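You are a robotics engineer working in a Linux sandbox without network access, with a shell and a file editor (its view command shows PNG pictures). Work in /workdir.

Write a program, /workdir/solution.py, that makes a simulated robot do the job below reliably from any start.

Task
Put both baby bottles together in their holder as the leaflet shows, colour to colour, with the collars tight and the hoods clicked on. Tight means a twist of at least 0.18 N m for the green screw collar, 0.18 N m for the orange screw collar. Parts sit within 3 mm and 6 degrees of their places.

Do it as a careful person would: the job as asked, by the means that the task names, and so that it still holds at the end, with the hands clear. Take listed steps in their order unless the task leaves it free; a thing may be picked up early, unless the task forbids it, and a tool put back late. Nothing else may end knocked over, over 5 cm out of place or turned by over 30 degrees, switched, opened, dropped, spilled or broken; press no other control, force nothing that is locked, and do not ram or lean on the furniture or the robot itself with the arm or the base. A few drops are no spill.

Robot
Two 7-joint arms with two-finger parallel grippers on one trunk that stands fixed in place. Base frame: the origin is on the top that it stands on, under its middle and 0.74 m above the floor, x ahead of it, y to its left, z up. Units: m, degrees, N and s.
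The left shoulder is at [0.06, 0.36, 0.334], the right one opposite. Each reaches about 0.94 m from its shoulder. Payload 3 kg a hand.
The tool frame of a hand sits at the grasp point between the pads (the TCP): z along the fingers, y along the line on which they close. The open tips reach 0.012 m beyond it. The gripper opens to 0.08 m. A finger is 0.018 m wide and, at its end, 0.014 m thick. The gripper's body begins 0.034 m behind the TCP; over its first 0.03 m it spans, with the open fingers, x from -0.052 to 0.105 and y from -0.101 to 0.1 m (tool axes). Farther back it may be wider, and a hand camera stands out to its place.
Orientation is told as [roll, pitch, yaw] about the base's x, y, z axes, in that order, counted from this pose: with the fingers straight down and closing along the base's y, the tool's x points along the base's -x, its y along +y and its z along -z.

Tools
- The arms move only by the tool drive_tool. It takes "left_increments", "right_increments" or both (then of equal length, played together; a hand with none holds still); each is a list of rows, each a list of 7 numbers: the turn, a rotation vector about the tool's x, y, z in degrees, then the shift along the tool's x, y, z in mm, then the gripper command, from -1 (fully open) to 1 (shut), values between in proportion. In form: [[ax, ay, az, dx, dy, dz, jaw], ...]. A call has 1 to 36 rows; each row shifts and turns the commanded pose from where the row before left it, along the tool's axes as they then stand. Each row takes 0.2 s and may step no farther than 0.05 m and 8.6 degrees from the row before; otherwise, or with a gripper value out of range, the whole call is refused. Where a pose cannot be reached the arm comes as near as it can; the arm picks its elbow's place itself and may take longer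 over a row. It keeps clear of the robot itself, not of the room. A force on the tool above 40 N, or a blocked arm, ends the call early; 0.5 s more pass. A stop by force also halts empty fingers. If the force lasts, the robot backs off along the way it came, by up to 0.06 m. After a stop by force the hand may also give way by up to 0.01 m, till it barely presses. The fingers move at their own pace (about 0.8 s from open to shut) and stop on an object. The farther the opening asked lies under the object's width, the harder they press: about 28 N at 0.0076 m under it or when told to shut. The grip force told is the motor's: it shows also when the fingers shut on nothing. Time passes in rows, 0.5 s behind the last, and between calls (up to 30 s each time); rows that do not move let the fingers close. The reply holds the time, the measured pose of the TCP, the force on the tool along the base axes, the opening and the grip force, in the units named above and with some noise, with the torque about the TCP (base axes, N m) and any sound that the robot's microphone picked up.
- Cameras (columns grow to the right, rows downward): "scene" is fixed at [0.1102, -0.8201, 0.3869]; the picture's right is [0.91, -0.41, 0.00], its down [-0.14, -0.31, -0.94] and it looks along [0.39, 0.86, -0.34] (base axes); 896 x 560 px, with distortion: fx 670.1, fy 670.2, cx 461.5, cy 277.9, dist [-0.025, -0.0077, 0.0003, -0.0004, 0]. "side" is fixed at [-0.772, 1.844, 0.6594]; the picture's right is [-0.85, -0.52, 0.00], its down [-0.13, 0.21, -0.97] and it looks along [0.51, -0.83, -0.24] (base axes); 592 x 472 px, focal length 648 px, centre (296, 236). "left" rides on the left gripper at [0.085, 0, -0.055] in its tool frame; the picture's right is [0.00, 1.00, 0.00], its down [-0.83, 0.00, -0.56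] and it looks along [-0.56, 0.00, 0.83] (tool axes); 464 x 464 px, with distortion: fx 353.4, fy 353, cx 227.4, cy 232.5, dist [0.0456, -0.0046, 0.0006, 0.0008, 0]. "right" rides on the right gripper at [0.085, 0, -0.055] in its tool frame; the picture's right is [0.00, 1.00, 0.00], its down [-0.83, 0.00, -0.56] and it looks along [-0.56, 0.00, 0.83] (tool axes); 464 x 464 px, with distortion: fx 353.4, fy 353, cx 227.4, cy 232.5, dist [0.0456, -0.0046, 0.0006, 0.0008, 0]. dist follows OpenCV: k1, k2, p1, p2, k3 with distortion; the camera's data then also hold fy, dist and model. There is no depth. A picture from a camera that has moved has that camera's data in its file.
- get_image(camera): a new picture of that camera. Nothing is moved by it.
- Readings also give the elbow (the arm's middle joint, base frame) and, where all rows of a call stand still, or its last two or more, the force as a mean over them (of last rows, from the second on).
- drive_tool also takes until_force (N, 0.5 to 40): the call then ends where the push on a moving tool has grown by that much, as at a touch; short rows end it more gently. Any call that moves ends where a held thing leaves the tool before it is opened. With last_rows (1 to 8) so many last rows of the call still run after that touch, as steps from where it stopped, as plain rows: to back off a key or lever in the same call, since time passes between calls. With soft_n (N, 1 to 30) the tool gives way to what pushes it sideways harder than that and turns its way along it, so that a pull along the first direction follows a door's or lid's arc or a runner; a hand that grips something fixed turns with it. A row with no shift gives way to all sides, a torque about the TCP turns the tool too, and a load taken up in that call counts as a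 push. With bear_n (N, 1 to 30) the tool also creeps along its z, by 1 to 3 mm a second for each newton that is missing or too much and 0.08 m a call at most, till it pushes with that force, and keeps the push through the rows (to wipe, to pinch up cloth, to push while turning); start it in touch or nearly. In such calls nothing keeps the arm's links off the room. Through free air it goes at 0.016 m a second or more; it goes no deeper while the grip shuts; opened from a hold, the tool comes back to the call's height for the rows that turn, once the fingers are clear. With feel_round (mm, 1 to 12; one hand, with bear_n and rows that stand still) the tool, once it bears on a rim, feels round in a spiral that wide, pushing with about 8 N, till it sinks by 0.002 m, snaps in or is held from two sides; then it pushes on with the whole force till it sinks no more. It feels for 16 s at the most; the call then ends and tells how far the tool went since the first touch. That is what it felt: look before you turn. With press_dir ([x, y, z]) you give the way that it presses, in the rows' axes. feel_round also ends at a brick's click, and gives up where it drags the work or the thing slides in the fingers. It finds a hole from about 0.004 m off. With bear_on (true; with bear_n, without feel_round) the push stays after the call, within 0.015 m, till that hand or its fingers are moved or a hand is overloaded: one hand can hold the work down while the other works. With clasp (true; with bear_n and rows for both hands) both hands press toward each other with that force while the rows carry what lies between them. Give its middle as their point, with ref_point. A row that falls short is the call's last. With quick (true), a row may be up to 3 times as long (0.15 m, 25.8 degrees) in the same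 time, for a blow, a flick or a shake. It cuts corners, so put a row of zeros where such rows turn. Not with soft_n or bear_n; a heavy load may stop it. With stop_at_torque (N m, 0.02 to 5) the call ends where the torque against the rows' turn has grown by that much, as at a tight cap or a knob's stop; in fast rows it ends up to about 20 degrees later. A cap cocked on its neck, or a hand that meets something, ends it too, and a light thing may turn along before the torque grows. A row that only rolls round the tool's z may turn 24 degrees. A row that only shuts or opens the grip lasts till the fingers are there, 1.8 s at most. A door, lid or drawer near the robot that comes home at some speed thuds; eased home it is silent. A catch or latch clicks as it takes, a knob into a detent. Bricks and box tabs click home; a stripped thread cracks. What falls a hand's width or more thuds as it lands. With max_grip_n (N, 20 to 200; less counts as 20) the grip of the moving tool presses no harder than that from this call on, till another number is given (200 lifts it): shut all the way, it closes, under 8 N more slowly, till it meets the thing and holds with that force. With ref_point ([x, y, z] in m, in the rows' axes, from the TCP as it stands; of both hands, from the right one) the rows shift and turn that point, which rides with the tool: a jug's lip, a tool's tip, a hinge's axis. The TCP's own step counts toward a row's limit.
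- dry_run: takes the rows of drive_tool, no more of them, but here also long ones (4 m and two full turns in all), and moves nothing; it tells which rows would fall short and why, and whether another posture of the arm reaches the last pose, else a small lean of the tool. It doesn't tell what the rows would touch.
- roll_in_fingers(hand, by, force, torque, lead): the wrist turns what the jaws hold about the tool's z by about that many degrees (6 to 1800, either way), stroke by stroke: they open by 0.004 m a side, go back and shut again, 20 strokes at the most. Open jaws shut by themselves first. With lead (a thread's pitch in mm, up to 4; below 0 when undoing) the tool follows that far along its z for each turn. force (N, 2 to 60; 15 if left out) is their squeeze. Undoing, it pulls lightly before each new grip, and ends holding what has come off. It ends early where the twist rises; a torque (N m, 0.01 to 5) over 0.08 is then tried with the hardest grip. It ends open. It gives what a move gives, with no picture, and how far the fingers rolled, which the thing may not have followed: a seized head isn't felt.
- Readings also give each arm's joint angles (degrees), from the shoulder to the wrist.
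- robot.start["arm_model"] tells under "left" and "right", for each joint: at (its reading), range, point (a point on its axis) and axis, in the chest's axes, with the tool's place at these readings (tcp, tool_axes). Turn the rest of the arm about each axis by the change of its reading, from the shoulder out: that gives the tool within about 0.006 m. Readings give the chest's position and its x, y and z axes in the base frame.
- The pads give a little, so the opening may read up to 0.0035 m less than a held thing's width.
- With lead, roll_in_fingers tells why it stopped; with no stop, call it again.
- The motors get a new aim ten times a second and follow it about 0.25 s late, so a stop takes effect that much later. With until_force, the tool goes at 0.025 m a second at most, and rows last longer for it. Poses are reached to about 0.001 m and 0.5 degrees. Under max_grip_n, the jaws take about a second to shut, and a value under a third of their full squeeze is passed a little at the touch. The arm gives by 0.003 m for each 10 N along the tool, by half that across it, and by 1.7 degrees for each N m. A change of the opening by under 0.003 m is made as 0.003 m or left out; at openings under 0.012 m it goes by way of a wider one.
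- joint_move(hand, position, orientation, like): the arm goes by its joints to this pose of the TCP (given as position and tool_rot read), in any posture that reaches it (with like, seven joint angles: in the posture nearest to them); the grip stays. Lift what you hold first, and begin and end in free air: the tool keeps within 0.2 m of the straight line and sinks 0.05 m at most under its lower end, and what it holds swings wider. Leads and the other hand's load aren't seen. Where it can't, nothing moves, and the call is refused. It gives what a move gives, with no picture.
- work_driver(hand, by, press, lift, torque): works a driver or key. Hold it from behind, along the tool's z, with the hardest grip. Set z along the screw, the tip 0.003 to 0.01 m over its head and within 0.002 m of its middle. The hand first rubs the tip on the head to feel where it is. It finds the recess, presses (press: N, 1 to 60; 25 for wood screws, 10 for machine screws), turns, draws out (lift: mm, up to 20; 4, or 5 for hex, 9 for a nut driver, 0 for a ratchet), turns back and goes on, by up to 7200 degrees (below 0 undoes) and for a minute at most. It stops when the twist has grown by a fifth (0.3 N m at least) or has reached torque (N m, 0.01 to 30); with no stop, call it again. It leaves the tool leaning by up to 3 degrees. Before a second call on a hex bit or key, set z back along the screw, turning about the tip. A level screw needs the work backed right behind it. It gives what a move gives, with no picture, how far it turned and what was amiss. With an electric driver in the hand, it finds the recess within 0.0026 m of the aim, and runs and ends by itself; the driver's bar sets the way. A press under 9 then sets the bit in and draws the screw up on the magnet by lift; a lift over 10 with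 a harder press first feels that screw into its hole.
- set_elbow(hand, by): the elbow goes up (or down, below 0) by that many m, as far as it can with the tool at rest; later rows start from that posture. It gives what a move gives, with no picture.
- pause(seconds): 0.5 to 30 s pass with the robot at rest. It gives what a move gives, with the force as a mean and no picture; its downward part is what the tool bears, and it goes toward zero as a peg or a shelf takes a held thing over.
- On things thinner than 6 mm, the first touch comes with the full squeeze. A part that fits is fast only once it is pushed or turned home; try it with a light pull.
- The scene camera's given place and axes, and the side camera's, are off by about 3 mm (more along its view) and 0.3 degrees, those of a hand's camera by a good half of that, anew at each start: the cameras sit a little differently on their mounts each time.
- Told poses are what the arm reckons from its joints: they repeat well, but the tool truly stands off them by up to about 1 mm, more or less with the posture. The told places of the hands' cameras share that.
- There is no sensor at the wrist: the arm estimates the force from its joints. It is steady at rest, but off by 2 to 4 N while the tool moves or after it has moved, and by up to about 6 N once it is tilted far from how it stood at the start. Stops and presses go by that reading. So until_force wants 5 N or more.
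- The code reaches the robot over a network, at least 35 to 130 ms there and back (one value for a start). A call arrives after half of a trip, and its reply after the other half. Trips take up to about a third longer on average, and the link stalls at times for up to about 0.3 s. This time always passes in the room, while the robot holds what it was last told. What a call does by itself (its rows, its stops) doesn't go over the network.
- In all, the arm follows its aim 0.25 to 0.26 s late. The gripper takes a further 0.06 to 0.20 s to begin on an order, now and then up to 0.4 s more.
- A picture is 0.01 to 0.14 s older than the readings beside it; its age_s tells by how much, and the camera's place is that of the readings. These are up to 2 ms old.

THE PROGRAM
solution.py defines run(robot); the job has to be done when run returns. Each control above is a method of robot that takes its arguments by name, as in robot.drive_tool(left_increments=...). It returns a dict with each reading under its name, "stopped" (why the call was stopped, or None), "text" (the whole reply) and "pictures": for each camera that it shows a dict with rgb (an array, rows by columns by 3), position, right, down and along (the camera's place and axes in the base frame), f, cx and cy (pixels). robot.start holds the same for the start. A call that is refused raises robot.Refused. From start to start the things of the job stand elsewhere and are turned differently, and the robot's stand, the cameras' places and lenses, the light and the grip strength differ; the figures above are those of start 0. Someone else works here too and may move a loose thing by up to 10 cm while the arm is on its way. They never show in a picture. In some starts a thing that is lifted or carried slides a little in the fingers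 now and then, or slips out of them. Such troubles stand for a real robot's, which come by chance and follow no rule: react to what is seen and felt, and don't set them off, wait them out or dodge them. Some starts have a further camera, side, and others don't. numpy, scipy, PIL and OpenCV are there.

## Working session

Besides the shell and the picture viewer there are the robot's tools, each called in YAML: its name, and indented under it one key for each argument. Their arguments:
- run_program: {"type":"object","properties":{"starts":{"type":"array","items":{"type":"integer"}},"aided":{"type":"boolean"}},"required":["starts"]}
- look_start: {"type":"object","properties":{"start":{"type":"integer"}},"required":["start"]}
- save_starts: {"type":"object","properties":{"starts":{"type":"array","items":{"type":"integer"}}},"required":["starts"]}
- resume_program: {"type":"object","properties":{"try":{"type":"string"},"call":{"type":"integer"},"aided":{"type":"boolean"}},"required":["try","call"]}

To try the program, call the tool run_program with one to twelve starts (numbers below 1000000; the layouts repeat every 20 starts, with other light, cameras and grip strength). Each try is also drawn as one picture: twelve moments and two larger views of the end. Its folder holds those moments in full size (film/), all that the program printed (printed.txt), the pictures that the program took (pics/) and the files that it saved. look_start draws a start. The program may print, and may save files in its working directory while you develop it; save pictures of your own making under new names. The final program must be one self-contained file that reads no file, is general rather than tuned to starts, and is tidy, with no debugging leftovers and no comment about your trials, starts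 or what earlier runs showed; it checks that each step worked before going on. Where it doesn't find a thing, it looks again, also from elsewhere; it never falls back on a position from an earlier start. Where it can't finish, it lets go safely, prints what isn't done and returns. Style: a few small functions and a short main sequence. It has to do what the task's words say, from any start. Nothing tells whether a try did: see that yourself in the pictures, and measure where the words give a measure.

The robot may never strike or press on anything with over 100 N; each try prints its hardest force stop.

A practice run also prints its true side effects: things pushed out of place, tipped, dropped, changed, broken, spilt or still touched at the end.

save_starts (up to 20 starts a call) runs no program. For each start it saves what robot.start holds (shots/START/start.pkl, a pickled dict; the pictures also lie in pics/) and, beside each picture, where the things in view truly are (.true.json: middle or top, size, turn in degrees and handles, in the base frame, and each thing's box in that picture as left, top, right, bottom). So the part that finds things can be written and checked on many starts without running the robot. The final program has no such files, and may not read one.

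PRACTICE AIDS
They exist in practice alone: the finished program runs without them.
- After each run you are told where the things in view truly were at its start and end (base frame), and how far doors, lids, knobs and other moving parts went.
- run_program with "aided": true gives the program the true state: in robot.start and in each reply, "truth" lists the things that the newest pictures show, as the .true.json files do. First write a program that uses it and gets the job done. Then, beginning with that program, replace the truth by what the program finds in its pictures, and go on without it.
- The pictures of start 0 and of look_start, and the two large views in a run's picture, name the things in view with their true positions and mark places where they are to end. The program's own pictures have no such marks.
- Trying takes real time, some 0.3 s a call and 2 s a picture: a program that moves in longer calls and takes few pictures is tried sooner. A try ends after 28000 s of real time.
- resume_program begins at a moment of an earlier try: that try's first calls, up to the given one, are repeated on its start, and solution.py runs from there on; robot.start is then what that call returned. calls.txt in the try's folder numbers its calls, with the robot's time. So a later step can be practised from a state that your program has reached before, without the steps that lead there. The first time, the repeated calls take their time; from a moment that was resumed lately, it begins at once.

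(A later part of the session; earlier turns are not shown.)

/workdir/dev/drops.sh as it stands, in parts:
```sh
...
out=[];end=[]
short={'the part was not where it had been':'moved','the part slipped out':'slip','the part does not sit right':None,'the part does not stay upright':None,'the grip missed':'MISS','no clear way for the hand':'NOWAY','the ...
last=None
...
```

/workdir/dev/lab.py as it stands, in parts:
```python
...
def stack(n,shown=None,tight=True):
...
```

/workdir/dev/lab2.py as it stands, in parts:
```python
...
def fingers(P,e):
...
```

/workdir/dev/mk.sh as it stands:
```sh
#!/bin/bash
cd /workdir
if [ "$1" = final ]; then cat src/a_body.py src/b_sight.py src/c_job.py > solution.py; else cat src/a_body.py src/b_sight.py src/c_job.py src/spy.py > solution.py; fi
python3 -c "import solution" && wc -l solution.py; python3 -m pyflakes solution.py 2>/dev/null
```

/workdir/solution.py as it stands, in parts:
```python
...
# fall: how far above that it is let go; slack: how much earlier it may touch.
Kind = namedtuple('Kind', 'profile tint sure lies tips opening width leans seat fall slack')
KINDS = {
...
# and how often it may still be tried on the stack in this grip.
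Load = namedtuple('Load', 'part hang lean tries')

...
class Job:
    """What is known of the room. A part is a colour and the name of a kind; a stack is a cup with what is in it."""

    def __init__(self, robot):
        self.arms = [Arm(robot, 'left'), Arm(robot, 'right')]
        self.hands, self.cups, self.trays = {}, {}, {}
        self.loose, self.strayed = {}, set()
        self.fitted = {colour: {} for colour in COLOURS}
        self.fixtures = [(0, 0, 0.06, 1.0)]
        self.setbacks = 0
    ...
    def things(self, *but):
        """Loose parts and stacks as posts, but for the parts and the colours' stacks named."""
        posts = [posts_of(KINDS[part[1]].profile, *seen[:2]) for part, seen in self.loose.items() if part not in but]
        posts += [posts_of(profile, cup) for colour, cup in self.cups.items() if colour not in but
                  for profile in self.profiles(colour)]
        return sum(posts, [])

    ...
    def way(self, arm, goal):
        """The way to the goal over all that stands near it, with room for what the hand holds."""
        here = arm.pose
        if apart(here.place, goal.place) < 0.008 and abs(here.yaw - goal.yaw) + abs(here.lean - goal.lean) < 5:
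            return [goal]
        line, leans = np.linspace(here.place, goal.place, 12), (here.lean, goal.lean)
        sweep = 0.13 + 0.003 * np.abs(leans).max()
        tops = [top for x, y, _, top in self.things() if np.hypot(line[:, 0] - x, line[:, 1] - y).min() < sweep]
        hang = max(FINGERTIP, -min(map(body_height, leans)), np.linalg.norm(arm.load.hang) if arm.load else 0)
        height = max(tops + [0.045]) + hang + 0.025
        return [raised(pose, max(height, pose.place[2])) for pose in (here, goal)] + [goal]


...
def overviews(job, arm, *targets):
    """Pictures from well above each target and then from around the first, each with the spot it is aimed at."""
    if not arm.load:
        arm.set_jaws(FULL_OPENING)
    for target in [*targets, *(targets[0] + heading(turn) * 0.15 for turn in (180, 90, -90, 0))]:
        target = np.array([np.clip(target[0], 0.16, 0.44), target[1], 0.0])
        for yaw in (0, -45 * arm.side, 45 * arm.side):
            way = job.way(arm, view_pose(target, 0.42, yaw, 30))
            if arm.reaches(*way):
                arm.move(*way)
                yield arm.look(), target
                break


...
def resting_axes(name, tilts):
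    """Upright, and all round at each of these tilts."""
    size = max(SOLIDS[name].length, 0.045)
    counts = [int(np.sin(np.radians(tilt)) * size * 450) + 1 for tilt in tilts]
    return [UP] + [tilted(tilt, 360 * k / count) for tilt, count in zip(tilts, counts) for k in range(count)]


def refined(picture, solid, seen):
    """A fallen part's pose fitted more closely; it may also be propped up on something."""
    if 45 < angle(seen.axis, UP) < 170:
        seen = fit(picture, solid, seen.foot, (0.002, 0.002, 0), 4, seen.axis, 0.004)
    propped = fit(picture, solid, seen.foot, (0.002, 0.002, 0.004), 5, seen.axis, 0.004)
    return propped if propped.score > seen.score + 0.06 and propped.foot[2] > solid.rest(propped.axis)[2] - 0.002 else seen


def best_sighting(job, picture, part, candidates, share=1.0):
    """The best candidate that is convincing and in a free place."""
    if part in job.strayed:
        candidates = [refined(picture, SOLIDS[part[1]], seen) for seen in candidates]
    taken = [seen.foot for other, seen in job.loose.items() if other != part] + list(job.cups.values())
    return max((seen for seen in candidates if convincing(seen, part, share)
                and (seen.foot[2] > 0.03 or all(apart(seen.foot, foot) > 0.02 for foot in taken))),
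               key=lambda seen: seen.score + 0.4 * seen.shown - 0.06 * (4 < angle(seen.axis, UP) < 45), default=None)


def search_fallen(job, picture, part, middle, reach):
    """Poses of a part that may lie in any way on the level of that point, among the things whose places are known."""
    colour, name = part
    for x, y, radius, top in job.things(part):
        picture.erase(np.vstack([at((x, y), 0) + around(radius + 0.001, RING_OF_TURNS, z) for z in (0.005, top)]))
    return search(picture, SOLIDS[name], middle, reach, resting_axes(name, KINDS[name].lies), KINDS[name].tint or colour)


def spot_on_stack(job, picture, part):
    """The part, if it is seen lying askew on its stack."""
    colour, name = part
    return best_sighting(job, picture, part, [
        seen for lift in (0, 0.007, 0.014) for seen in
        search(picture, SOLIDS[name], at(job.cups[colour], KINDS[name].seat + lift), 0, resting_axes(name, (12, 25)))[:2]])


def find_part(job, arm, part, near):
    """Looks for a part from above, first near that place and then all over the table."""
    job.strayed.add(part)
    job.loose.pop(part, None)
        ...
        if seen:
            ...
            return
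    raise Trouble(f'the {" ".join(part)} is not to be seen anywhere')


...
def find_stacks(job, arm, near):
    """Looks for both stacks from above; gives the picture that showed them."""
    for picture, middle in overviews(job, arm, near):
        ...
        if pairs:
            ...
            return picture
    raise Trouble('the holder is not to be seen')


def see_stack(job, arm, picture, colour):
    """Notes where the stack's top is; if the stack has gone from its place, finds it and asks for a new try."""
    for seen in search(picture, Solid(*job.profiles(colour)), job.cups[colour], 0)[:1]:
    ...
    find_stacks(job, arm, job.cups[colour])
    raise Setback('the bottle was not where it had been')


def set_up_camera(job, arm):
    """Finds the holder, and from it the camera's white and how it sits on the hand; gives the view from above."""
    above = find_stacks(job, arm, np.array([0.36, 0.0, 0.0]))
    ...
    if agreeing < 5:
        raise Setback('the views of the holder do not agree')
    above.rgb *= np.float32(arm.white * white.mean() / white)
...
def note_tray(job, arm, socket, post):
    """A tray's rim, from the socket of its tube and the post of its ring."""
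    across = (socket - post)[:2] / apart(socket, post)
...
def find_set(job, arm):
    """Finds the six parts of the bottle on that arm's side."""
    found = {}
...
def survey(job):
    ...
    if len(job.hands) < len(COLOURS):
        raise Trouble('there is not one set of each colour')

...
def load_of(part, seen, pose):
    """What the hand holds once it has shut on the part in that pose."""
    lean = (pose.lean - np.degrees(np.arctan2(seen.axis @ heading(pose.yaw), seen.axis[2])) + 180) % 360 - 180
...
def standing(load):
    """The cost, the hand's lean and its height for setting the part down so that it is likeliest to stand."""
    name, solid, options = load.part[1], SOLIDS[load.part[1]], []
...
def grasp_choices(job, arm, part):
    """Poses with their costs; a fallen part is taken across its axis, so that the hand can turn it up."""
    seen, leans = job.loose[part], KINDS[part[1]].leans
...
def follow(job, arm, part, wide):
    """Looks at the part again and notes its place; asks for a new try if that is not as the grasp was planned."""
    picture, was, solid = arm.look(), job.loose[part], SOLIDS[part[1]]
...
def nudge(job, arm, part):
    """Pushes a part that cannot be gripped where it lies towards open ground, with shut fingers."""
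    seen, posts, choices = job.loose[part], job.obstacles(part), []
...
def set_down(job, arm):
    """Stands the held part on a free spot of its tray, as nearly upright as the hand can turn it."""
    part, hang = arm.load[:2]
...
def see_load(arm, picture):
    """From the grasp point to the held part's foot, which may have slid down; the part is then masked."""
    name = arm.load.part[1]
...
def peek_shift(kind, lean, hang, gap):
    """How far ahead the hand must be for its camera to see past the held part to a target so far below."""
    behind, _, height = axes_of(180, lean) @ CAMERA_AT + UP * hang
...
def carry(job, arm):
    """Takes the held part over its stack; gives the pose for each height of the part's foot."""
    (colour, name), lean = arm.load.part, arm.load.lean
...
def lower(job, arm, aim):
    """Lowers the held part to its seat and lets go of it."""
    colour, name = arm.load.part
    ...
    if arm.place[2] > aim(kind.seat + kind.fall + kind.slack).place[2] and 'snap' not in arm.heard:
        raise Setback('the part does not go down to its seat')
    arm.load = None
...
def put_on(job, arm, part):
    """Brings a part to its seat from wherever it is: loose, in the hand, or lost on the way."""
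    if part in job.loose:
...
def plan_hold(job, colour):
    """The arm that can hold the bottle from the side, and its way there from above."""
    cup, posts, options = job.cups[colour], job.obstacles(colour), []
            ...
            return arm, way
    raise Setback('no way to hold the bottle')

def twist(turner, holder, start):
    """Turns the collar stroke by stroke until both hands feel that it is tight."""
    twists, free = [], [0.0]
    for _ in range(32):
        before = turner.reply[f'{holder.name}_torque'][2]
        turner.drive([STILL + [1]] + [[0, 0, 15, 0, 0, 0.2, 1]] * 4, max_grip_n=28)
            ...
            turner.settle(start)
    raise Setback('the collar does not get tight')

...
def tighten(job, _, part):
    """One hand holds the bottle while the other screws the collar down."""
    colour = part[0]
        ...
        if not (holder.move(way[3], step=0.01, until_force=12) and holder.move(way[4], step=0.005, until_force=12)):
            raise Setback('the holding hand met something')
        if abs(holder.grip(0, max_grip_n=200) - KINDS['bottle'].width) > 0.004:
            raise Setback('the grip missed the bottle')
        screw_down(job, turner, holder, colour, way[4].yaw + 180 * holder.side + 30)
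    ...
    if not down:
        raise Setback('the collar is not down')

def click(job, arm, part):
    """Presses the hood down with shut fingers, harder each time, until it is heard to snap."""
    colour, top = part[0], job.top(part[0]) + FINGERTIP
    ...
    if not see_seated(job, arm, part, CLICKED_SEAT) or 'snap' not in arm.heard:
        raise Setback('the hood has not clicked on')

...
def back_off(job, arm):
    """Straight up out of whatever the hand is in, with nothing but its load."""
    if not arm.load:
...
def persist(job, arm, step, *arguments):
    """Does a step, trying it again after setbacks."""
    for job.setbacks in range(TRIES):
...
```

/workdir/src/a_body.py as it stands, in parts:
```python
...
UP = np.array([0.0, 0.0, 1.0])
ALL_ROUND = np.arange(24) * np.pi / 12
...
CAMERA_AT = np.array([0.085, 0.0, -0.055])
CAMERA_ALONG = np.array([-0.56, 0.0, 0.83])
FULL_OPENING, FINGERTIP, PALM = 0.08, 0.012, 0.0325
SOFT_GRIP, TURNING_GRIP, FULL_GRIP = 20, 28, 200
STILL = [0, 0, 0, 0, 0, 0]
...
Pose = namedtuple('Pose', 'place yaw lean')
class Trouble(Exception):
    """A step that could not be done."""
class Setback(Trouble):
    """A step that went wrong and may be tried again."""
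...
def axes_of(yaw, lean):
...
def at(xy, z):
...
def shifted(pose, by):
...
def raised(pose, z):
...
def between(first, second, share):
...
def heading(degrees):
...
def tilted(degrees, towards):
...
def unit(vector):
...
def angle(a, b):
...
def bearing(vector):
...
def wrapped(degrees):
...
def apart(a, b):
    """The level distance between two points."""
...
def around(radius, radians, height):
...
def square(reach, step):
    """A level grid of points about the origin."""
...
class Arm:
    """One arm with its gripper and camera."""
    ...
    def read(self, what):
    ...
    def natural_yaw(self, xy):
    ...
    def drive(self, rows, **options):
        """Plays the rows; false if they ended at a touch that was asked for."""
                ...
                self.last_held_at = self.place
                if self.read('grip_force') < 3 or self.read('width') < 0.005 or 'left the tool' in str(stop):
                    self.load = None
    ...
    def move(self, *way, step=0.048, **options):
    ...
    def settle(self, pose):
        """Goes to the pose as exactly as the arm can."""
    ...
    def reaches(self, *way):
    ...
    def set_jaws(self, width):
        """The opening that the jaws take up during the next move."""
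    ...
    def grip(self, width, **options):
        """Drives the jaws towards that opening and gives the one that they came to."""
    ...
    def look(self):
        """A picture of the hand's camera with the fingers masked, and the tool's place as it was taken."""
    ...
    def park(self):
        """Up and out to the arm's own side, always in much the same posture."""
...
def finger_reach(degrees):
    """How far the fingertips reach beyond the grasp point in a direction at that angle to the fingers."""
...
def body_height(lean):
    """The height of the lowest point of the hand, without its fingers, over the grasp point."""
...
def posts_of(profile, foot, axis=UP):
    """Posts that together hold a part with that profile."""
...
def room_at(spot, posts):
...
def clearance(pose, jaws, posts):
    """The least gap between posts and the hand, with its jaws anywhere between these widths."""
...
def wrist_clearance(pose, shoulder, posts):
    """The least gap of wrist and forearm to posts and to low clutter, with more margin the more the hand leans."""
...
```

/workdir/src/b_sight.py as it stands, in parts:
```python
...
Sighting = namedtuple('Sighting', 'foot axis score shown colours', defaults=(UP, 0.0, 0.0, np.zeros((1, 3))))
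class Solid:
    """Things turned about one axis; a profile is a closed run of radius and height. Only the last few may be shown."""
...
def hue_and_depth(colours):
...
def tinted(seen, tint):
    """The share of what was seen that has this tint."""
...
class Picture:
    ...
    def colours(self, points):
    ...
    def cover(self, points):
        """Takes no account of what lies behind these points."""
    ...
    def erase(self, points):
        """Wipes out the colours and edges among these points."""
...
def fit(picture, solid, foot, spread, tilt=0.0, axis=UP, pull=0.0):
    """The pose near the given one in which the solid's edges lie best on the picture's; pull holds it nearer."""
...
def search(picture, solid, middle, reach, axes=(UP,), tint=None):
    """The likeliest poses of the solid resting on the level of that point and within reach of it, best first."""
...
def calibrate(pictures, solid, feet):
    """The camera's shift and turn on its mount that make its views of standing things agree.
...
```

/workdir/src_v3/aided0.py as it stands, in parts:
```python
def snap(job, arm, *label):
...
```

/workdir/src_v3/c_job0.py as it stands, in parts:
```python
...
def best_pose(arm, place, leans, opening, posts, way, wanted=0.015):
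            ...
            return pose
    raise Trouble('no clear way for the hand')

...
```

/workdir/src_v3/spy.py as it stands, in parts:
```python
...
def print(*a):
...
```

```bash
cd /workdir && cat > src/c_job.py <<'E'


# ---------------------------------------------------------------- the parts and what is known of them

# profile: radius and height         tint: none for its bottle's colour   sure: the least match that counts
# lies: its tilts at rest if fallen  tips: its height at the fingertips   opening, width: the jaws before and on it
# leans: those that suit the hand    seat: its foot's height when fitted  fall: how far above that it is let go
# slack: how much earlier it may touch down
Kind = namedtuple('Kind', 'profile tint sure lies tips opening width leans seat fall slack')
KINDS = {
    'bottle': Kind(
        profile=[(0, 0), (24.5, 0), (26, 1.5), (26, 88), (19, 102.5), (19, 116), (16.8, 116), (16.8, 102), (21, 86),
                 (21, 3), (0, 3)],
        tint=None, sure=0.36, lies=(90, 15), tips=0.073, opening=0.072, width=0.051, leans=(0, 10),
        seat=0.009, fall=0.0, slack=0.028),
    'tube': Kind(
        profile=[(0, 0), (3.8, 0), (3.8, 68.5), (15.7, 82.5), (15.7, 88.5), (19, 88.5), (19, 90.5), (7, 90.5),
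                 (7, 102.5), (5.2, 104), (0, 104)],
        tint='blue', sure=0.3, lies=(80, 15), tips=0.092, opening=0.036, width=0.013, leans=(0, 10),
        seat=0.0375, fall=0.0, slack=0.014),
    'ring': Kind(
        profile=[(8.3, 0), (19, 0), (19, 4.5), (8.3, 4.5)],
        tint='white', sure=0.48, lies=(15,), tips=-0.003, opening=0.056, width=0.0373, leans=(0, 10),
        seat=0.1283, fall=0.004, slack=0.004),
    'teat': Kind(
        profile=[(0, 0), (19, 0), (19, 2), (13.5, 2), (13.8, 9), (12.8, 16), (9.2, 22), (5.5, 28), (5.5, 34),
                 (3.4, 37), (0, 38)],
        tint='amber', sure=0.4, lies=(113, 15), tips=0.0055, opening=0.05, width=0.021, leans=(0, 30, 45),
        seat=0.133, fall=0.0095, slack=0.012),
    'collar': Kind(
        profile=[(20, 0), (25.8, 0), (25.8, 15), (23.5, 15), (21.7, 25), (14, 25), (14, 23), (20, 23)],
        tint=None, sure=0.46, lies=(179, 112, 90, 15), tips=0.006, opening=0.07, width=0.051, leans=(0, 30, 45),
        seat=0.1195, fall=0.0, slack=0.015),
    'hood': Kind(
        profile=[(0, 0), (27, 0), (27, 23.5), (24, 37), (15.7, 48.6), (0, 48.6)],
        tint=None, sure=0.46, lies=(102, 90, 179, 15), tips=0.009, opening=0.072, width=0.0535, leans=(0, 30, 45),
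        seat=0.1285, fall=0.0, slack=0.006),
}
SOLIDS = {name: Solid(kind.profile) for name, kind in KINDS.items()}
COLOURS = ('green', 'orange')
CUP = [(0, 8.6), (0, 7), (30.8, 7), (30.8, 8.6), (31.5, 40), (28.6, 40), (27.5, 8.6)]
CUP_SPACING, TRAY_HALF_SIZE = 0.11, np.array([0.137, 0.147])
TRAY_FLOOR, RING_POST, PLATE = 0.004, 0.013, 0.009
TIGHT_SEAT, CLICKED_SEAT, COLLAR_GRIP, BOTTLE_GRIP = 0.112, 0.1275, 0.141, 0.09
TIGHT_TWIST, TWIST_MARGIN = 0.18, 0.22
TRUNK = (0, 0, 0.06, 1.0)
AHEAD = 0.36  # searches begin this far in front of the robot
TRIES = 20

# What a hand holds: from the grasp point to its foot in the tool's axes, the lean at which it is upright,
# and how often it may still be tried on the stack in this grip.
Load = namedtuple('Load', 'part hang lean tries')


class Job:
    """What is known of the room. A part is a colour and the name of a kind; a stack is a cup with what is in it."""

    def __init__(self, robot):
        self.arms = [Arm(robot, 'left'), Arm(robot, 'right')]
        self.hands, self.cups, self.trays = {}, {}, {}
        self.loose, self.strayed = {}, set()
        self.fitted = {colour: {} for colour in COLOURS}
        self.fixtures = [TRUNK]
        self.setbacks = 0

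    def other(self, arm):
        return self.arms[arm is self.arms[0]]

    def holder(self):
        return np.mean(list(self.cups.values()), axis=0)

    def profiles(self, colour):
        return [np.array(CUP)] + [np.add(KINDS[name].profile, (0, z * 1000)) for name, z in self.fitted[colour].items()]

    def top(self, colour):
        return np.vstack(self.profiles(colour))[:, 1].max() / 1000

    def highest(self):
        return max(map(self.top, COLOURS))

    def things(self, *but):
        """Loose parts and stacks as posts, but for the parts and the colours' stacks named."""
        posts = [posts_of(KINDS[part[1]].profile, seen.foot, seen.axis)
                 for part, seen in self.loose.items() if part not in but]
        posts += [posts_of(profile, cup) for colour, cup in self.cups.items() if colour not in but
                  for profile in self.profiles(colour)]
        return sum(posts, [])

    def plate(self):
        return [(x, y, 0.046, PLATE) for x, y, _ in np.linspace(*self.cups.values(), 5)]

    def obstacles(self, *but):
        return np.array(self.things(*but) + self.plate() + self.fixtures)

    def ground(self, xy):
        """The height of the holder's plate, a tray's floor or the table at that spot."""
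        if any(apart(xy, post) < post[2] for post in self.plate()):
            return PLATE
        offsets = [np.abs(axes @ (xy - middle)[:2]) for middle, axes in self.trays.values()]
        return TRAY_FLOOR if any((offset < TRAY_HALF_SIZE + 0.003).all() for offset in offsets) else 0.0

    def way(self, arm, goal):
        """The way to the goal over all that stands near it, with room for what the hand holds."""
        here = arm.pose
        if apart(here.place, goal.place) < 0.008 and abs(here.yaw - goal.yaw) + abs(here.lean - goal.lean) < 5:
            return [goal]
        line, leans = np.linspace(here.place, goal.place, 12), (here.lean, goal.lean)
        sweep = 0.13 + 0.003 * np.abs(leans).max()
        tops = [top for x, y, _, top in self.things() if np.hypot(line[:, 0] - x, line[:, 1] - y).min() < sweep]
        hang = max(FINGERTIP, -min(map(body_height, leans)), np.linalg.norm(arm.load.hang) if arm.load else 0)
        height = max(tops + [0.045]) + hang + 0.025
        return [raised(pose, max(height, pose.place[2])) for pose in (here, goal)] + [goal]


def best_pose(job, arm, choices, jaws, but, way):
    """Of poses with their costs, a cheap one that comes easy to the arm and is clear and in reach all along its way.

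    After setbacks the costs are shaken up, so that the same pose is not tried for ever.
    """
    posts, options, dice = job.obstacles(*but), [], np.random.default_rng(job.setbacks)

    def gap_at(pose):
        return min(clearance(pose, jaws, posts), wrist_clearance(pose, arm.shoulder, posts))

    for cost, pose in choices:
        stretch = apart(pose.place + tilted(pose.lean, pose.yaw) * 0.19, arm.shoulder)
        off_the_table = pose.place[2] + body_height(pose.lean) > TRAY_FLOOR + 0.002
        if stretch > 0.2 and off_the_table and (gap := gap_at(pose)) > 0.0005:
            cost += abs(pose.yaw - arm.natural_yaw(pose.place)) / 100
            cost += 40 * max(0, 0.32 - stretch) + 300 * max(0, 0.015 - gap)
            options.append((cost + dice.random() * min(job.setbacks / 4, 1.5), pose))
    for _, pose in sorted(options, key=lambda option: option[0])[:80]:
        stops = way(pose)
        passed = (between(a, b, share) for a, b in zip(stops, stops[1:]) for share in (0.2, 0.4, 0.6, 0.8, 1))
        if all(gap_at(there) > 0 for there in passed) and arm.reaches(*stops):
            return pose
    raise Setback('no clear way for the hand')


# ---------------------------------------------------------------- finding things

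def overviews(job, arm, *targets):
    """Pictures from well above each target and then from around the first, each with the spot it is aimed at."""
    if not arm.load:
        arm.set_jaws(FULL_OPENING)
    for x, y, _ in [*targets, *(targets[0] + heading(turn) * 0.15 for turn in (180, 90, -90, 0))]:
        target = np.array([np.clip(x, 0.16, 0.44), y, 0.0])
        for yaw in (0, -45 * arm.side, 45 * arm.side):
            way = job.way(arm, Pose(target - axes_of(yaw, 30) @ (CAMERA_AT + CAMERA_ALONG * 0.42), yaw, 30))
            if arm.reaches(*way):
                arm.move(*way)
                yield arm.look(), target
                break


def convincing(seen, part, share=1.0, tint=0.4):
    """Whether edges and colour are those of the part; share scales the match that is asked for."""
    colour, name = part
    return seen.score > KINDS[name].sure * share and tinted(seen, KINDS[name].tint or colour) > tint


def resting_axes(name, tilts):
    """Upright, and all round at each of these tilts."""
    size = max(SOLIDS[name].length, 0.045)
    counts = [int(np.sin(np.radians(tilt)) * size * 450) + 1 for tilt in tilts]
    return [UP] + [tilted(tilt, 360 * k / count) for tilt, count in zip(tilts, counts) for k in range(count)]


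def refined(picture, solid, seen):
    """A fallen part's pose fitted more closely; it may also be propped up on something."""
    if 45 < angle(seen.axis, UP) < 170:
        seen = fit(picture, solid, seen.foot, (0.002, 0.002, 0), tilt=4, axis=seen.axis, pull=0.004)
    propped = fit(picture, solid, seen.foot, (0.002, 0.002, 0.004), tilt=5, axis=seen.axis, pull=0.004)
    above_ground = propped.foot[2] > solid.rest(propped.axis)[2] - 0.002
    return propped if propped.score > seen.score + 0.06 and above_ground else seen


def best_sighting(job, picture, part, candidates, share=1.0):
    """The best candidate that is convincing and in a free place."""
    if part in job.strayed:
        candidates = [refined(picture, SOLIDS[part[1]], seen) for seen in candidates]
    taken = [seen.foot for other, seen in job.loose.items() if other != part] + list(job.cups.values())
    free = [seen for seen in candidates if seen.foot[2] > 0.03 or all(apart(seen.foot, foot) > 0.02 for foot in taken)]
    return max((seen for seen in free if convincing(seen, part, share)), default=None,
               key=lambda seen: seen.score + 0.4 * seen.shown - 0.06 * (4 < angle(seen.axis, UP) < 45))


def search_fallen(job, picture, part, middle, reach):
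    """Poses of a part that may lie in any way on the level of that point, among the things whose places are known."""
    colour, name = part
    for x, y, radius, top in job.things(part):
        picture.erase(np.vstack([at((x, y), 0) + around(radius + 0.001, ALL_ROUND, z) for z in (0.005, top)]))
    return search(picture, SOLIDS[name], middle, reach, resting_axes(name, KINDS[name].lies),
                  KINDS[name].tint or colour)


def spot_on_stack(job, picture, part):
    """The part, if it is seen lying askew on its stack."""
    colour, name = part
    levels = [at(job.cups[colour], KINDS[name].seat + lift) for lift in (0, 0.007, 0.014)]
    finds = [search(picture, SOLIDS[name], level, 0, resting_axes(name, (12, 25)))[:2] for level in levels]
    return best_sighting(job, picture, part, sum(finds, []))


def find_part(job, arm, part, near):
    """Looks for a part from above, first near that place and then all over the table."""
    job.strayed.add(part)
    job.loose.pop(part, None)
    places = [near, job.trays[arm.name][0], job.holder(), job.trays[job.other(arm).name][0]]
    for picture, middle in overviews(job, arm, *places):
        seen = best_sighting(job, picture, part, search_fallen(job, picture, part, at(middle, TRAY_FLOOR), 0.24))
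        if seen:
            job.loose[part] = seen
            return
    raise Trouble(f'the {" ".join(part)} is not to be seen anywhere')


def spot_stacks(job, picture, colour, near):
    """Where that colour's stack may stand about that place."""
    return [seen for seen in search(picture, Solid(*job.profiles(colour)), near, 0.2)
            if seen.score > 0.3 and tinted(seen, colour) > 0.12 and (colour == 'green' or tinted(seen, 'green') < 0.12)]


def find_stacks(job, arm, near):
    """Looks for both stacks from above; gives the picture that showed them."""
    for picture, middle in overviews(job, arm, near):
        pairs = [(a, b) for a, b in product(*(spot_stacks(job, picture, colour, middle) for colour in COLOURS))
                 if abs(apart(a.foot, b.foot) - CUP_SPACING) < 0.008]
        if pairs:
            best = max(pairs, key=lambda pair: pair[0].score + pair[1].score)
            job.cups = {colour: seen.foot for colour, seen in zip(COLOURS, best)}
            return picture
    raise Trouble('the holder is not to be seen')


def see_stack(job, arm, picture, colour):
    """Notes where the stack's top is; if the stack has gone from its place, finds it and asks for a new try."""
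    profiles = job.profiles(colour)
    for seen in search(picture, Solid(*profiles), job.cups[colour], 0)[:1]:
        if seen.score > 0.28 and apart(seen.foot, job.cups[colour]) < 0.012:
            job.cups[colour] = fit(picture, Solid(*profiles, shown=1), seen.foot, (0.001, 0.001, 0), pull=0.004).foot
            return job.cups[colour]
    find_stacks(job, arm, job.cups[colour])
    raise Setback('the bottle was not where it had been')


def set_up_camera(job, arm):
    """Finds the holder, and from it the camera's white and how it sits on the hand; gives the view from above."""
    above = find_stacks(job, arm, np.array([AHEAD, 0.0, 0.0]))
    cups, pictures = list(job.cups.values()), [above]
    plate = above.colours(np.vstack([cup + around(0.04, ALL_ROUND, PLATE) for cup in cups])) * arm.white
    white = np.median(plate[plate.min(axis=1) >= np.median(plate.min(axis=1))], axis=0)
    for turn in (-90, 0, 90):
        pose = Pose(at(job.holder(), 0.2), arm.natural_yaw(job.holder()) + turn, 0)
        arm.move(pose)
        arm.move(pose)  # takes up what the long move fell short by
        pictures.append(arm.look())
    mount, cups, agreeing = calibrate(pictures, Solid(CUP), cups)
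    if agreeing < 5:
        raise Setback('the views of the holder do not agree')
    above.rgb *= np.float32(arm.white * white.mean() / white)
    arm.mount, arm.white, job.cups = mount, white / white.mean(), dict(zip(COLOURS, cups))
    return above


def note_leaflet(job, picture):
    """Beyond the holder, the leaflet slopes up from where the table's colour gives way to paper."""
    xs = np.arange(max(cup[0] for cup in job.cups.values()) + 0.02, 0.68, 0.002)
    table = np.array(list(product(xs, np.arange(-0.1, 0.1, 0.005), [0.0])))
    depth = np.percentile(hue_and_depth(picture.colours(table))[1].reshape(len(xs), -1), 75, axis=1)
    foot = xs[8 + np.argmax(np.convolve(depth, [-1] * 8 + [1] * 8, 'valid'))]
    job.fixtures += [(foot + 0.015 + 0.72 * z, y, 0.02, z + 0.02)
                     for y, z in product(np.arange(-0.24, 0.25, 0.02), np.arange(0, 0.26, 0.02))]


def note_tray(job, arm, socket, post):
    """A tray's rim, from the socket of its tube and the post of its ring."""
    across = (socket - post)[:2] / apart(socket, post)
    axes = np.array([np.array([across[1], -across[0]]) * np.sign(across[1]), across])
    middle, ticks = at(socket[:2] - axes[0] * 0.06, 0), np.linspace(-1, 1, 37)
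    rim = np.array([*product((1, -1), ticks), *product(ticks, (1, -1))])
    job.fixtures += [(*xy, 0.005, 0.016) for xy in middle[:2] + rim * TRAY_HALF_SIZE @ axes]
    job.fixtures += [(*socket[:2], 0.009, 0.044), (*post[:2], 0.007, 0.0175)]
    job.trays[arm.name] = middle, axes


def spot_kind(picture, name, near, side):
    """Where a part of that kind and of either colour may stand on that side."""
    finds = search(picture, SOLIDS[name], at(near, RING_POST if name == 'ring' else TRAY_FLOOR), 0.22)
    return [seen for seen in finds
            if seen.foot[1] * side > 0.1 and any(convincing(seen, (colour, name)) for colour in COLOURS)]


def find_set(job, arm):
    """Finds the six parts of the bottle on that arm's side."""
    found, missing = {}, list(KINDS)
    for picture, middle in overviews(job, arm, np.array([AHEAD, arm.shoulder[1], 0.0])):
        finds = [(seen, name) for name in missing for seen in spot_kind(picture, name, middle, arm.side)]
        feet = [seen.foot for seen in found.values()] + [seen.foot for seen, _ in finds]
        centre = np.median(feet or [middle], axis=0)
        for seen, name in sorted(finds, key=lambda find: KINDS[find[1]].sure - find[0].score):
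            free = (all(apart(seen.foot, other.foot) > 0.03 for other in found.values())
                    and all(apart(seen.foot, cup) > 0.05 for cup in job.cups.values()))
            if name in missing and free and apart(seen.foot, centre) < 0.22:
                found[name] = seen
                missing.remove(name)
        if not missing:
            colour = max(COLOURS, key=lambda colour: tinted(found['bottle'], colour))
            job.hands[colour] = arm
            job.loose.update({(colour, name): seen for name, seen in found.items()})
            note_tray(job, arm, found['tube'].foot, found['ring'].foot)
            return
    raise Trouble(f'not to be seen on the {arm.name}: {", ".join(missing)}')


def survey(job):
    """Each hand finds the holder and the parts on its side."""
    for arm in job.arms:
        arm.park()
    for arm in job.arms:
        above = persist(job, arm, set_up_camera)
        find_set(job, arm)
        arm.park()
    note_leaflet(job, above)
    if len(job.hands) < len(COLOURS):
        raise Trouble('there is not one set of each colour')


# ---------------------------------------------------------------- taking a part

def grasp_pose(job, part, yaw, lean, lift):
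    """The fingertips as far down the loose part as they may go, with the palm clear and the tips off the ground."""
    seen, back = job.loose[part], tilted(lean, yaw)
    (radii, heights), slant = SOLIDS[part[1]].profiles[0].T, angle(seen.axis, back)
    height = KINDS[part[1]].tips + finger_reach(slant)
    towards_palm = (heights - height) * (seen.axis @ back) + radii * np.sin(np.radians(slant))
    place = seen.foot + seen.axis * height + back * max(0, towards_palm.max() - PALM)
    return Pose(at(place, max(place[2], job.ground(place) + finger_reach(lean) + 0.001) + lift), yaw, lean)


def load_of(part, seen, pose):
    """What the hand holds once it has shut on the part in that pose."""
    lean = wrapped(pose.lean - bearing([seen.axis[2], seen.axis @ heading(pose.yaw)]))
    ready = angle(seen.axis, UP) < 8 or (part[1] == 'tube' and abs(lean) < 83)
    return Load(part, (seen.foot - pose.place) @ axes_of(pose.yaw, pose.lean) * [1, 0, 1], lean, 3 if ready else 0)


def standing(load):
    """The cost, the hand's lean and its height for setting the part down so that it is likeliest to stand."""
    name, options = load.part[1], []
    steady = bearing([SOLIDS[name].length / 2, SOLIDS[name].profiles[0][1, 0]]) - 12
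    for lean in range(-80, 86, 5):
        tilt = abs(lean - load.lean)
        rest = TRAY_FLOOR + SOLIDS[name].rest(tilted(tilt, 0))[2] - (axes_of(0, lean) @ load.hang)[2]
        fall = max(0, TRAY_FLOOR + 0.004 - body_height(lean) - rest)
        cost = tilt / 40 if tilt < steady else 10 + abs(tilt - KINDS[name].lies[0]) / 40
        options.append((cost + abs(lean - 10) / 100 + fall * (60 if name == 'collar' else 1000), lean, rest + fall))
    return min(options)


def grasp_choices(job, arm, part):
    """Poses with their costs; a fallen part is taken across its axis, so that the hand can turn it up."""
    seen, leans = job.loose[part], KINDS[part[1]].leans
    yaws, tilt = arm.yaws(seen.foot), angle(seen.axis, UP)
    if tilt < 8:
        return [(lean / 50 + 3 * (lean not in leans), grasp_pose(job, part, yaw, lean, 0))
                for yaw, lean in product(yaws, (0, 10, 30, 45) if part in job.strayed else leans)]
    if tilt < 172:
        yaws = [yaw for yaw in bearing(seen.axis) + np.arange(-360, 361, 180) if abs(yaw - np.mean(yaws)) < 180]
    choices = []
    for yaw, lean, lift in product(yaws, (-25, -15, 0, 10, 20, 30, 45, 55), (0, 0.004, 0.008)):
        pose = grasp_pose(job, part, yaw, lean, lift)
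        load, off_axis = load_of(part, seen, pose), np.linalg.norm(np.cross(pose.place - seen.foot, seen.axis))
        if off_axis < 0.012:
            cost = abs(load.lean - 20) / 40 if load.tries else standing(load)[0]
            choices.append((cost + 300 * max(lift, off_axis), pose))
    return choices


def follow(job, arm, part, wide):
    """Looks at the part again and notes its place; asks for a new try if that is not as the grasp was planned."""
    picture, was, solid = arm.look(), job.loose[part], SOLIDS[part[1]]
    middle, strayed = was.foot - solid.rest(was.axis), part in job.strayed
    candidates = search(picture, solid, middle, 0, [was.axis])
    if wide and not strayed:
        candidates += search(picture, solid, middle, 0.11)
    elif wide and middle[2] < 0.1:
        middle = at(middle, job.ground(middle))
        candidates = search(picture, solid, middle, 0, [was.axis]) + search_fallen(job, picture, part, middle, 0.06)
    if not wide and not candidates:
        return picture
    seen = best_sighting(job, picture, part, candidates, 1 if wide else 0.75)
    if seen:
        job.loose[part] = seen
    elif wide:
        find_part(job, arm, part, was.foot)
    leeway = 0.007 if wide or strayed else 0.002
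    if not seen or apart(seen.foot, was.foot) > leeway or angle(seen.axis, was.axis) > 7:
        raise Setback('the part was not where it had been')
    return picture


def nudge(job, arm, part):
    """Pushes a part that cannot be gripped where it lies towards open ground, with shut fingers."""
    seen, posts, choices = job.loose[part], job.obstacles(part), []
    middle = seen.foot + seen.axis * SOLIDS[part[1]].length / 2
    body = np.array(posts_of(KINDS[part[1]].profile, seen.foot, seen.axis))
    for along in map(heading, range(0, 360, 20)):
        start = middle - along * (((middle[:2] - body[:, :2]) @ along[:2] + body[:, 2]).max() + 0.02)
        start[2] = max(job.ground(start), job.ground(middle)) + 0.017
        gain = sum(room_at(middle + along * far, posts) - room_at(middle, posts) for far in (0.03, 0.06))
        if gain > 0:
            choices += [(-100 * gain, Pose(start, *turn)) for turn in product(arm.yaws(start)[::2], (0, 30, 50))]

    def way(pose):
        return job.way(arm, raised(pose, 0.09)) + [pose, shifted(pose, unit(at(middle - pose.place, 0)) * 0.07)]

    *approach, before, beyond = way(best_pose(job, arm, choices, [0], [part], way))
    arm.grip(0)
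    arm.move(*approach)
    if arm.move(before, step=0.01, until_force=8):
        arm.move(beyond, step=0.01, until_force=10)
    arm.move(raised(arm.pose, 0.09), step=0.02)
    find_part(job, arm, part, middle)


def take_hold(job, arm, part, pose):
    """Shuts the jaws on the part, the soft teat and the thin hood gently, and lifts it."""
    name, width = part[1], KINDS[part[1]].width
    opening = arm.grip(width - 0.0025 if name == 'hood' else 0, max_grip_n=SOFT_GRIP if name == 'teat' else FULL_GRIP)
    if abs(opening - width) > (0.008 if name == 'teat' else 0.004) or arm.read('grip_force') < 5:
        raise Setback('the grip missed')
    arm.load, arm.heard = load_of(part, job.loose.pop(part), pose), ''
    arm.move(shifted(arm.pose, UP * 0.05), step=0.015)


def fetch(job, arm, part):
    """Comes down on the part by steps, looking at each, and takes it."""
    colour, kind, seen = part[0], KINDS[part[1]], job.loose[part]
    top = max(post[3] for post in posts_of(kind.profile, seen.foot, seen.axis))
    but = [part, colour] if top > 0.125 else [part]

    def approach(pose):
        return job.way(arm, raised(pose, max(top + 0.045, pose.place[2] + 0.04, 0.09)))

    try:
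        pose = best_pose(job, arm, grasp_choices(job, arm, part), (kind.width, kind.opening), but,
                         lambda pose: approach(pose) + [pose])
    except Setback:
        nudge(job, arm, part)
        raise
    lift = pose.place[2] - grasp_pose(job, part, pose.yaw, pose.lean, 0).place[2]
    arm.set_jaws(kind.opening)
    arm.move(*approach(pose))
    for wide, lowest in ((True, top + 0.022), (False, 0)):
        follow(job, arm, part, wide)
        goal = grasp_pose(job, part, pose.yaw, pose.lean, lift)
        if not arm.move(raised(goal, max(goal.place[2], lowest)), step=0.01, until_force=10):
            raise Setback('the fingers met something')
    take_hold(job, arm, part, pose._replace(place=follow(job, arm, part, False).tool))


def set_down(job, arm):
    """Stands the held part on a free spot of its tray, as nearly upright as the hand can turn it."""
    part, hang = arm.load.part, arm.load.hang
    kind, (_, lean, height), posts = KINDS[part[1]], standing(arm.load), job.obstacles()
    spots = at(job.trays[arm.name][0], height) + square(0.1, 0.025)
    rooms = [room_at(spot, posts) for spot in spots]
    choices = [(-40 * rooms[k], Pose(spots[k], yaw, lean)) for k in np.argsort(rooms)[-12:] if rooms[k] > 0.03
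               for yaw in arm.yaws(spots[k])[::2]]

    def approach(pose):
        return job.way(arm, shifted(pose, UP * 0.02))

    pose = best_pose(job, arm, choices, (kind.width, kind.opening), [], lambda pose: approach(pose) + [pose])
    arm.move(*approach(pose), step=0.025)
    arm.settle(shifted(pose, UP * 0.02))
    arm.move(shifted(pose, -UP * 0.002), step=0.005, until_force=8)
    arm.load, job.loose[part] = None, Sighting(at(arm.place + arm.axes @ hang, TRAY_FLOOR))
    job.strayed.add(part)
    arm.grip(kind.opening, max_grip_n=FULL_GRIP)
    arm.move(shifted(arm.pose, UP * 0.06), step=0.012)


# ---------------------------------------------------------------- putting a part on

def see_load(arm, picture):
    """From the grasp point to the held part's foot, which may have slid down; the part is then masked."""
    name = arm.load.part[1]
    foot, play, tilt = picture.tool + arm.axes @ arm.load.hang, 0.0008, 2
    slides = [0] if name in ('bottle', 'teat') else np.arange(0, 0.02, 0.004)
    if name == 'bottle':
        by_its_neck = arm.read('width') < 0.046
        foot, play, tilt = foot - UP * 0.024 * by_its_neck, 0.0003, 0
    fits = [fit(picture, SOLIDS[name], foot - UP * slide, (play, play, 0.0025), tilt, pull=0.006) for slide in slides]
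    seen = max(fits, key=lambda seen: seen.score - 0.04 * (seen is not fits[0]))
    if seen.score > KINDS[name].sure * 0.9:
        foot = seen.foot
    picture.cover(foot + np.vstack([around(radius + 0.002, ALL_ROUND, z) for radius, z in SOLIDS[name].profiles[0]]))
    return foot - picture.tool


def peek_shift(kind, lean, hang, gap):
    """How far ahead the hand must be for its camera to see past the held part to a target so far below."""
    behind, _, height = axes_of(180, lean) @ CAMERA_AT + UP * hang
    radius, spread = max(radius for radius, z in kind.profile if z < 3) / 1000, 1 + gap / height
    return max(behind + 0.038 - (behind - radius) * spread, behind - 0.4 * height * spread)


def carry(job, arm):
    """Takes the held part over its stack; gives the pose for each height of the part's foot."""
    (colour, name), lean = arm.load.part, arm.load.lean
    kind, hang, can_peek = KINDS[name], -(axes_of(0, lean) @ arm.load.hang)[2], -8 < lean < 53
    level = max(job.top(colour) + 0.03, job.highest() + 0.023)
    shift = peek_shift(kind, lean, hang, level - job.top(colour) + 0.01) if can_peek else 0

    def approach(pose):
        return job.way(arm, shifted(raised(pose, level + hang), heading(pose.yaw) * shift))

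    def aim(z):
        return pose._replace(place=at(target, z) - offset)

    seat = at(job.cups[colour], kind.seat + kind.fall + hang)
    pose = best_pose(job, arm, [(0, Pose(seat, yaw, lean)) for yaw in arm.yaws(seat)], (kind.width, kind.width + 0.012),
                     [colour], lambda pose: approach(pose) + [raised(pose, level + hang), pose])
    arm.move(*approach(pose), step=0.025)
    picture = arm.look()
    offset = see_load(arm, picture)
    target = see_stack(job, arm, picture, colour) if can_peek else job.cups[colour]
    arm.move(aim(level), step=0.02)
    return aim


def lower(job, arm, aim):
    """Lowers the held part to its seat and lets go of it."""
    colour, name = arm.load.part
    kind, top = KINDS[name], job.top(colour)
    arm.settle(aim(top + 0.008))
    long_way = name != 'bottle' and top > kind.seat + 0.03
    if long_way and arm.move(aim(kind.seat + 0.022), step=0.005, until_force=9):
        arm.settle(aim(kind.seat + 0.022))
    arm.move(aim(kind.seat + kind.fall - 0.0005), step=0.005, until_force=9)
    if arm.place[2] > aim(kind.seat + kind.fall + kind.slack).place[2] and 'snap' not in arm.heard:
        raise Setback('the part does not go down to its seat')
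    arm.load = None
    arm.grip(kind.width + (0.011 if name == 'teat' else 0.008), max_grip_n=FULL_GRIP)
    arm.move(raised(arm.pose, max(kind.seat + SOLIDS[name].length + 0.018, arm.place[2] + 0.005)), step=0.012)


def see_seated(job, arm, part, seat):
    """Notes the part at that height and tells if it sits there level and in line; looks from two sides if need be."""
    colour, name = part
    job.fitted[colour][name] = seat
    profiles, pose, natural = job.profiles(colour), arm.pose, arm.natural_yaw(job.cups[colour])
    solid = Solid(*(profile - (0, seat * 1000) for profile in profiles[-2:]), shown=1)
    yaw = pose.yaw if apart(pose.place, job.cups[colour]) < 0.02 else natural
    over = at(job.cups[colour], max(job.top(colour) + 0.045, job.highest() + 0.02))
    arm.set_jaws(FULL_OPENING)
    for turn in (0, np.copysign(60, natural - yaw)):
        arm.move(*job.way(arm, Pose(over, yaw + turn, np.clip(pose.lean, 0, 45))))
        picture = arm.look()
        below = fit(picture, Solid(*profiles), job.cups[colour], (0.002, 0.002, 0)).foot
        seen = fit(picture, solid, at(below, seat), (0.0012, 0.0012, 0.003), tilt=2.5, pull=0.004)
        down = abs(seen.foot[2] - seat) < (0.005 if name == 'teat' else 0.003)
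        if convincing(seen, part, 0.8, 0.56) and down and angle(seen.axis, UP) < 5 and apart(seen.foot, below) < 0.004:
            job.cups[colour] = at(seen.foot, 0)
            return True
    return False


def put_on(job, arm, part):
    """Brings a part to its seat from wherever it is: loose, in the hand, or lost on the way."""
    colour, name = part
    if part in job.loose:
        fetch(job, arm, part)
    if arm.load and not arm.load.tries:
        set_down(job, arm)
        raise Setback('the part has to be taken anew')
    if arm.load:
        arm.load = arm.load._replace(tries=arm.load.tries - 1)
        lower(job, arm, carry(job, arm))
    if not see_seated(job, arm, part, KINDS[name].seat):
        del job.fitted[colour][name]
        job.strayed.add(part)
        if seen := spot_on_stack(job, arm.look(), part):
            job.loose[part] = seen
        else:
            find_part(job, arm, part, arm.last_held_at)
        raise Setback('the part does not sit right')


# ---------------------------------------------------------------- tightening and clicking

def plan_hold(job, colour):
    """The arm that can hold the bottle from the side, and its way there from above."""
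    cup, posts, options = job.cups[colour], job.obstacles(colour), []
    for arm, turn in product(job.arms, range(65, 181, 5)):
        yaw = -arm.side * turn
        pose = Pose(at(cup, BOTTLE_GRIP) + tilted(-65, yaw) * 0.007, yaw, -65)
        back = shifted(pose, -heading(yaw) * 0.02)
        gap = min(clearance(there, [0.075], posts[posts[:, 3] > 0.02]) for there in (pose, back))
        if gap > 0.002:
            way = [Pose(at(cup, 0.26), yaw, 0), raised(back, 0.27), raised(back, 0.19), back, pose]
            options.append((abs(turn - 105) / 20000 - min(gap, 0.02), arm, way))
    for _, arm, way in sorted(options, key=lambda option: option[0]):
        if arm.reaches(*way):
            return arm, way
    raise Setback('no way to hold the bottle')


def twist(turner, holder, start):
    """Turns the collar stroke by stroke until both hands feel that it is tight.

    The fingers grip only its narrow top once it is down; the strokes before that tell what the arm reads when free.
    """
    twists, free = [], [0.0]
    for _ in range(32):
        before = turner.reply[f'{holder.name}_torque'][2]
        turner.drive([STILL + [1]] + [[0, 0, 15, 0, 0, 0.2, 1]] * 4, max_grip_n=TURNING_GRIP)
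        own, held = turner.read('torque')[2], before - turner.reply[f'{holder.name}_torque'][2]
        if turner.read('width') < 0.049:
            twists.append((own - np.median(free) + held) / 2)
        else:
            twists.append(0.0)
            free.append(own)
        if any(sum(twists[-count:]) > TIGHT_TWIST * count + TWIST_MARGIN for count in (1, 2, 3, 4)):
            return
        turner.drive([STILL + [turner.jaw]] + [[0, 0, -20, 0, 0, -0.8 / 3, turner.jaw]] * 3)
        if np.linalg.norm(turner.place - start.place) > 0.0012:
            turner.settle(start)
    raise Setback('the collar does not get tight')


def screw_down(job, turner, holder, colour, yaw):
    """Comes down round the collar of the held bottle, tightens it and leaves."""
    turner.set_jaws(0.06)
    turner.move(Pose(at(job.cups[colour], 0.28), yaw, 0), Pose(at(job.cups[colour], 0.215), yaw, 0))
    try:
        start = Pose(at(see_stack(job, turner, turner.look(), colour), COLLAR_GRIP), yaw, 0)
        turner.settle(raised(start, 0.185))
        if not turner.move(start, step=0.005, until_force=12):
            raise Setback('the fingers met something')
        twist(turner, holder, start)
    finally:
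        turner.grip(0.06, max_grip_n=FULL_GRIP)
        turner.move(raised(turner.pose, 0.22), step=0.02)
        turner.park()


def tighten(job, _, part):
    """One hand holds the bottle while the other screws the collar down."""
    colour = part[0]
    for arm in job.arms:
        arm.park()
    (holder, way), planned = plan_hold(job, colour), job.cups[colour]
    holder.set_jaws(0.075)
    holder.move(way[0])
    cup = see_stack(job, holder, holder.look(), colour)
    over, leaning, lowered, beside, holding = (shifted(pose, cup - planned) for pose in way)
    holder.move(leaning, lowered)
    try:
        if not (holder.move(beside, step=0.01, until_force=12) and holder.move(holding, step=0.005, until_force=12)):
            raise Setback('the holding hand met something')
        if abs(holder.grip(0, max_grip_n=FULL_GRIP) - KINDS['bottle'].width) > 0.004:
            raise Setback('the grip missed the bottle')
        screw_down(job, job.other(holder), holder, colour, holding.yaw + 180 * holder.side + 30)
    finally:
        holder.grip(0.06)
        holder.grip(0.075)
        holder.move(shifted(holder.pose, beside.place - holding.place), step=0.01)
        holder.move(leaning, step=0.03)
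        holder.move(over, Pose(at(cup, 0.215), holder.natural_yaw(cup), 0))
    down = see_seated(job, holder, part, TIGHT_SEAT)
    holder.park()
    if not down:
        raise Setback('the collar is not down')


def click(job, arm, part):
    """Presses the hood down with shut fingers, harder each time, until it is heard to snap."""
    colour, top = part[0], job.top(part[0]) + FINGERTIP
    place = at(job.cups[colour], top)
    choices = [(lean / 50, Pose(place, yaw, lean)) for yaw, lean in product(arm.yaws(place), (0, 10, 20))]
    pose = best_pose(job, arm, choices, [0], [colour], lambda pose: [raised(pose, top + 0.04), pose])
    arm.move(*job.way(arm, raised(pose, top + 0.04)))
    pose = pose._replace(place=see_stack(job, arm, arm.look(), colour))
    arm.grip(0)
    for force in (27, 32, 36):
        arm.settle(raised(pose, top + 0.008))
        arm.move(raised(pose, top - 0.015), step=0.002, until_force=force)
        if 'snap' in arm.heard:
            break
    arm.move(raised(pose, top + 0.03))
    arm.grip(FULL_OPENING)
    if not see_seated(job, arm, part, CLICKED_SEAT) or 'snap' not in arm.heard:
        raise Setback('the hood has not clicked on')


# ---------------------------------------------------------------- the job

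STEPS = [(put_on, 'bottle'), (put_on, 'tube'), (put_on, 'ring'), (put_on, 'teat'), (put_on, 'collar'),
         (tighten, 'collar'), (put_on, 'hood'), (click, 'hood')]


def back_off(job, arm):
    """Straight up out of whatever the hand is in, with nothing but its load."""
    if not arm.load:
        arm.grip(arm.read('width') + 0.012 * (arm.read('grip_force') > 3), max_grip_n=FULL_GRIP)
    hang = np.linalg.norm(arm.load.hang) if arm.load else FINGERTIP
    near = [top for x, y, _, top in job.things() if apart((x, y), arm.place) < 0.04]
    arm.move(raised(arm.pose, max(arm.place[2], max(near, default=0.05) + hang + 0.025)), step=0.015)


def persist(job, arm, step, *arguments):
    """Does a step, trying it again after setbacks."""
    for setbacks in range(TRIES):
        job.setbacks = setbacks
        try:
            return step(job, arm, *arguments)
        except Setback:
            with suppress(Setback):
                back_off(job, arm)
            if setbacks == TRIES - 1:
                raise


def give_up(job, trouble, todo):
    """Sets down what is held, clears the hands and tells what is left."""
    for arm in job.arms:
        with suppress(Trouble, arm.robot.Refused):
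            if arm.load:
                set_down(job, arm)
            arm.park()
    left = (f'{step.__name__.replace("_", " ")} the {colour} {name}' for step, (colour, name) in todo)
    print(f'Stopped: {trouble}. Not done: {"; ".join(left)}.')


def run(robot):
    job = Job(robot)
    todo = [(step, (colour, name)) for step, name in STEPS for colour in COLOURS]
    try:
        survey(job)
        while todo:
            step, part = todo[0]
            arm = job.hands[part[0]]
            persist(job, arm, step, part)
            arm.park()
            todo.pop(0)
    except (Trouble, robot.Refused) as trouble:
        give_up(job, trouble, todo)
E
awk 'length>120{print FILENAME": "FNR": "length}' src/c_job.py; dev/mk.sh final; python3 -m pyflakes --version
```

```text
1273 solution.py
python3.13: No module named pyflakes
```

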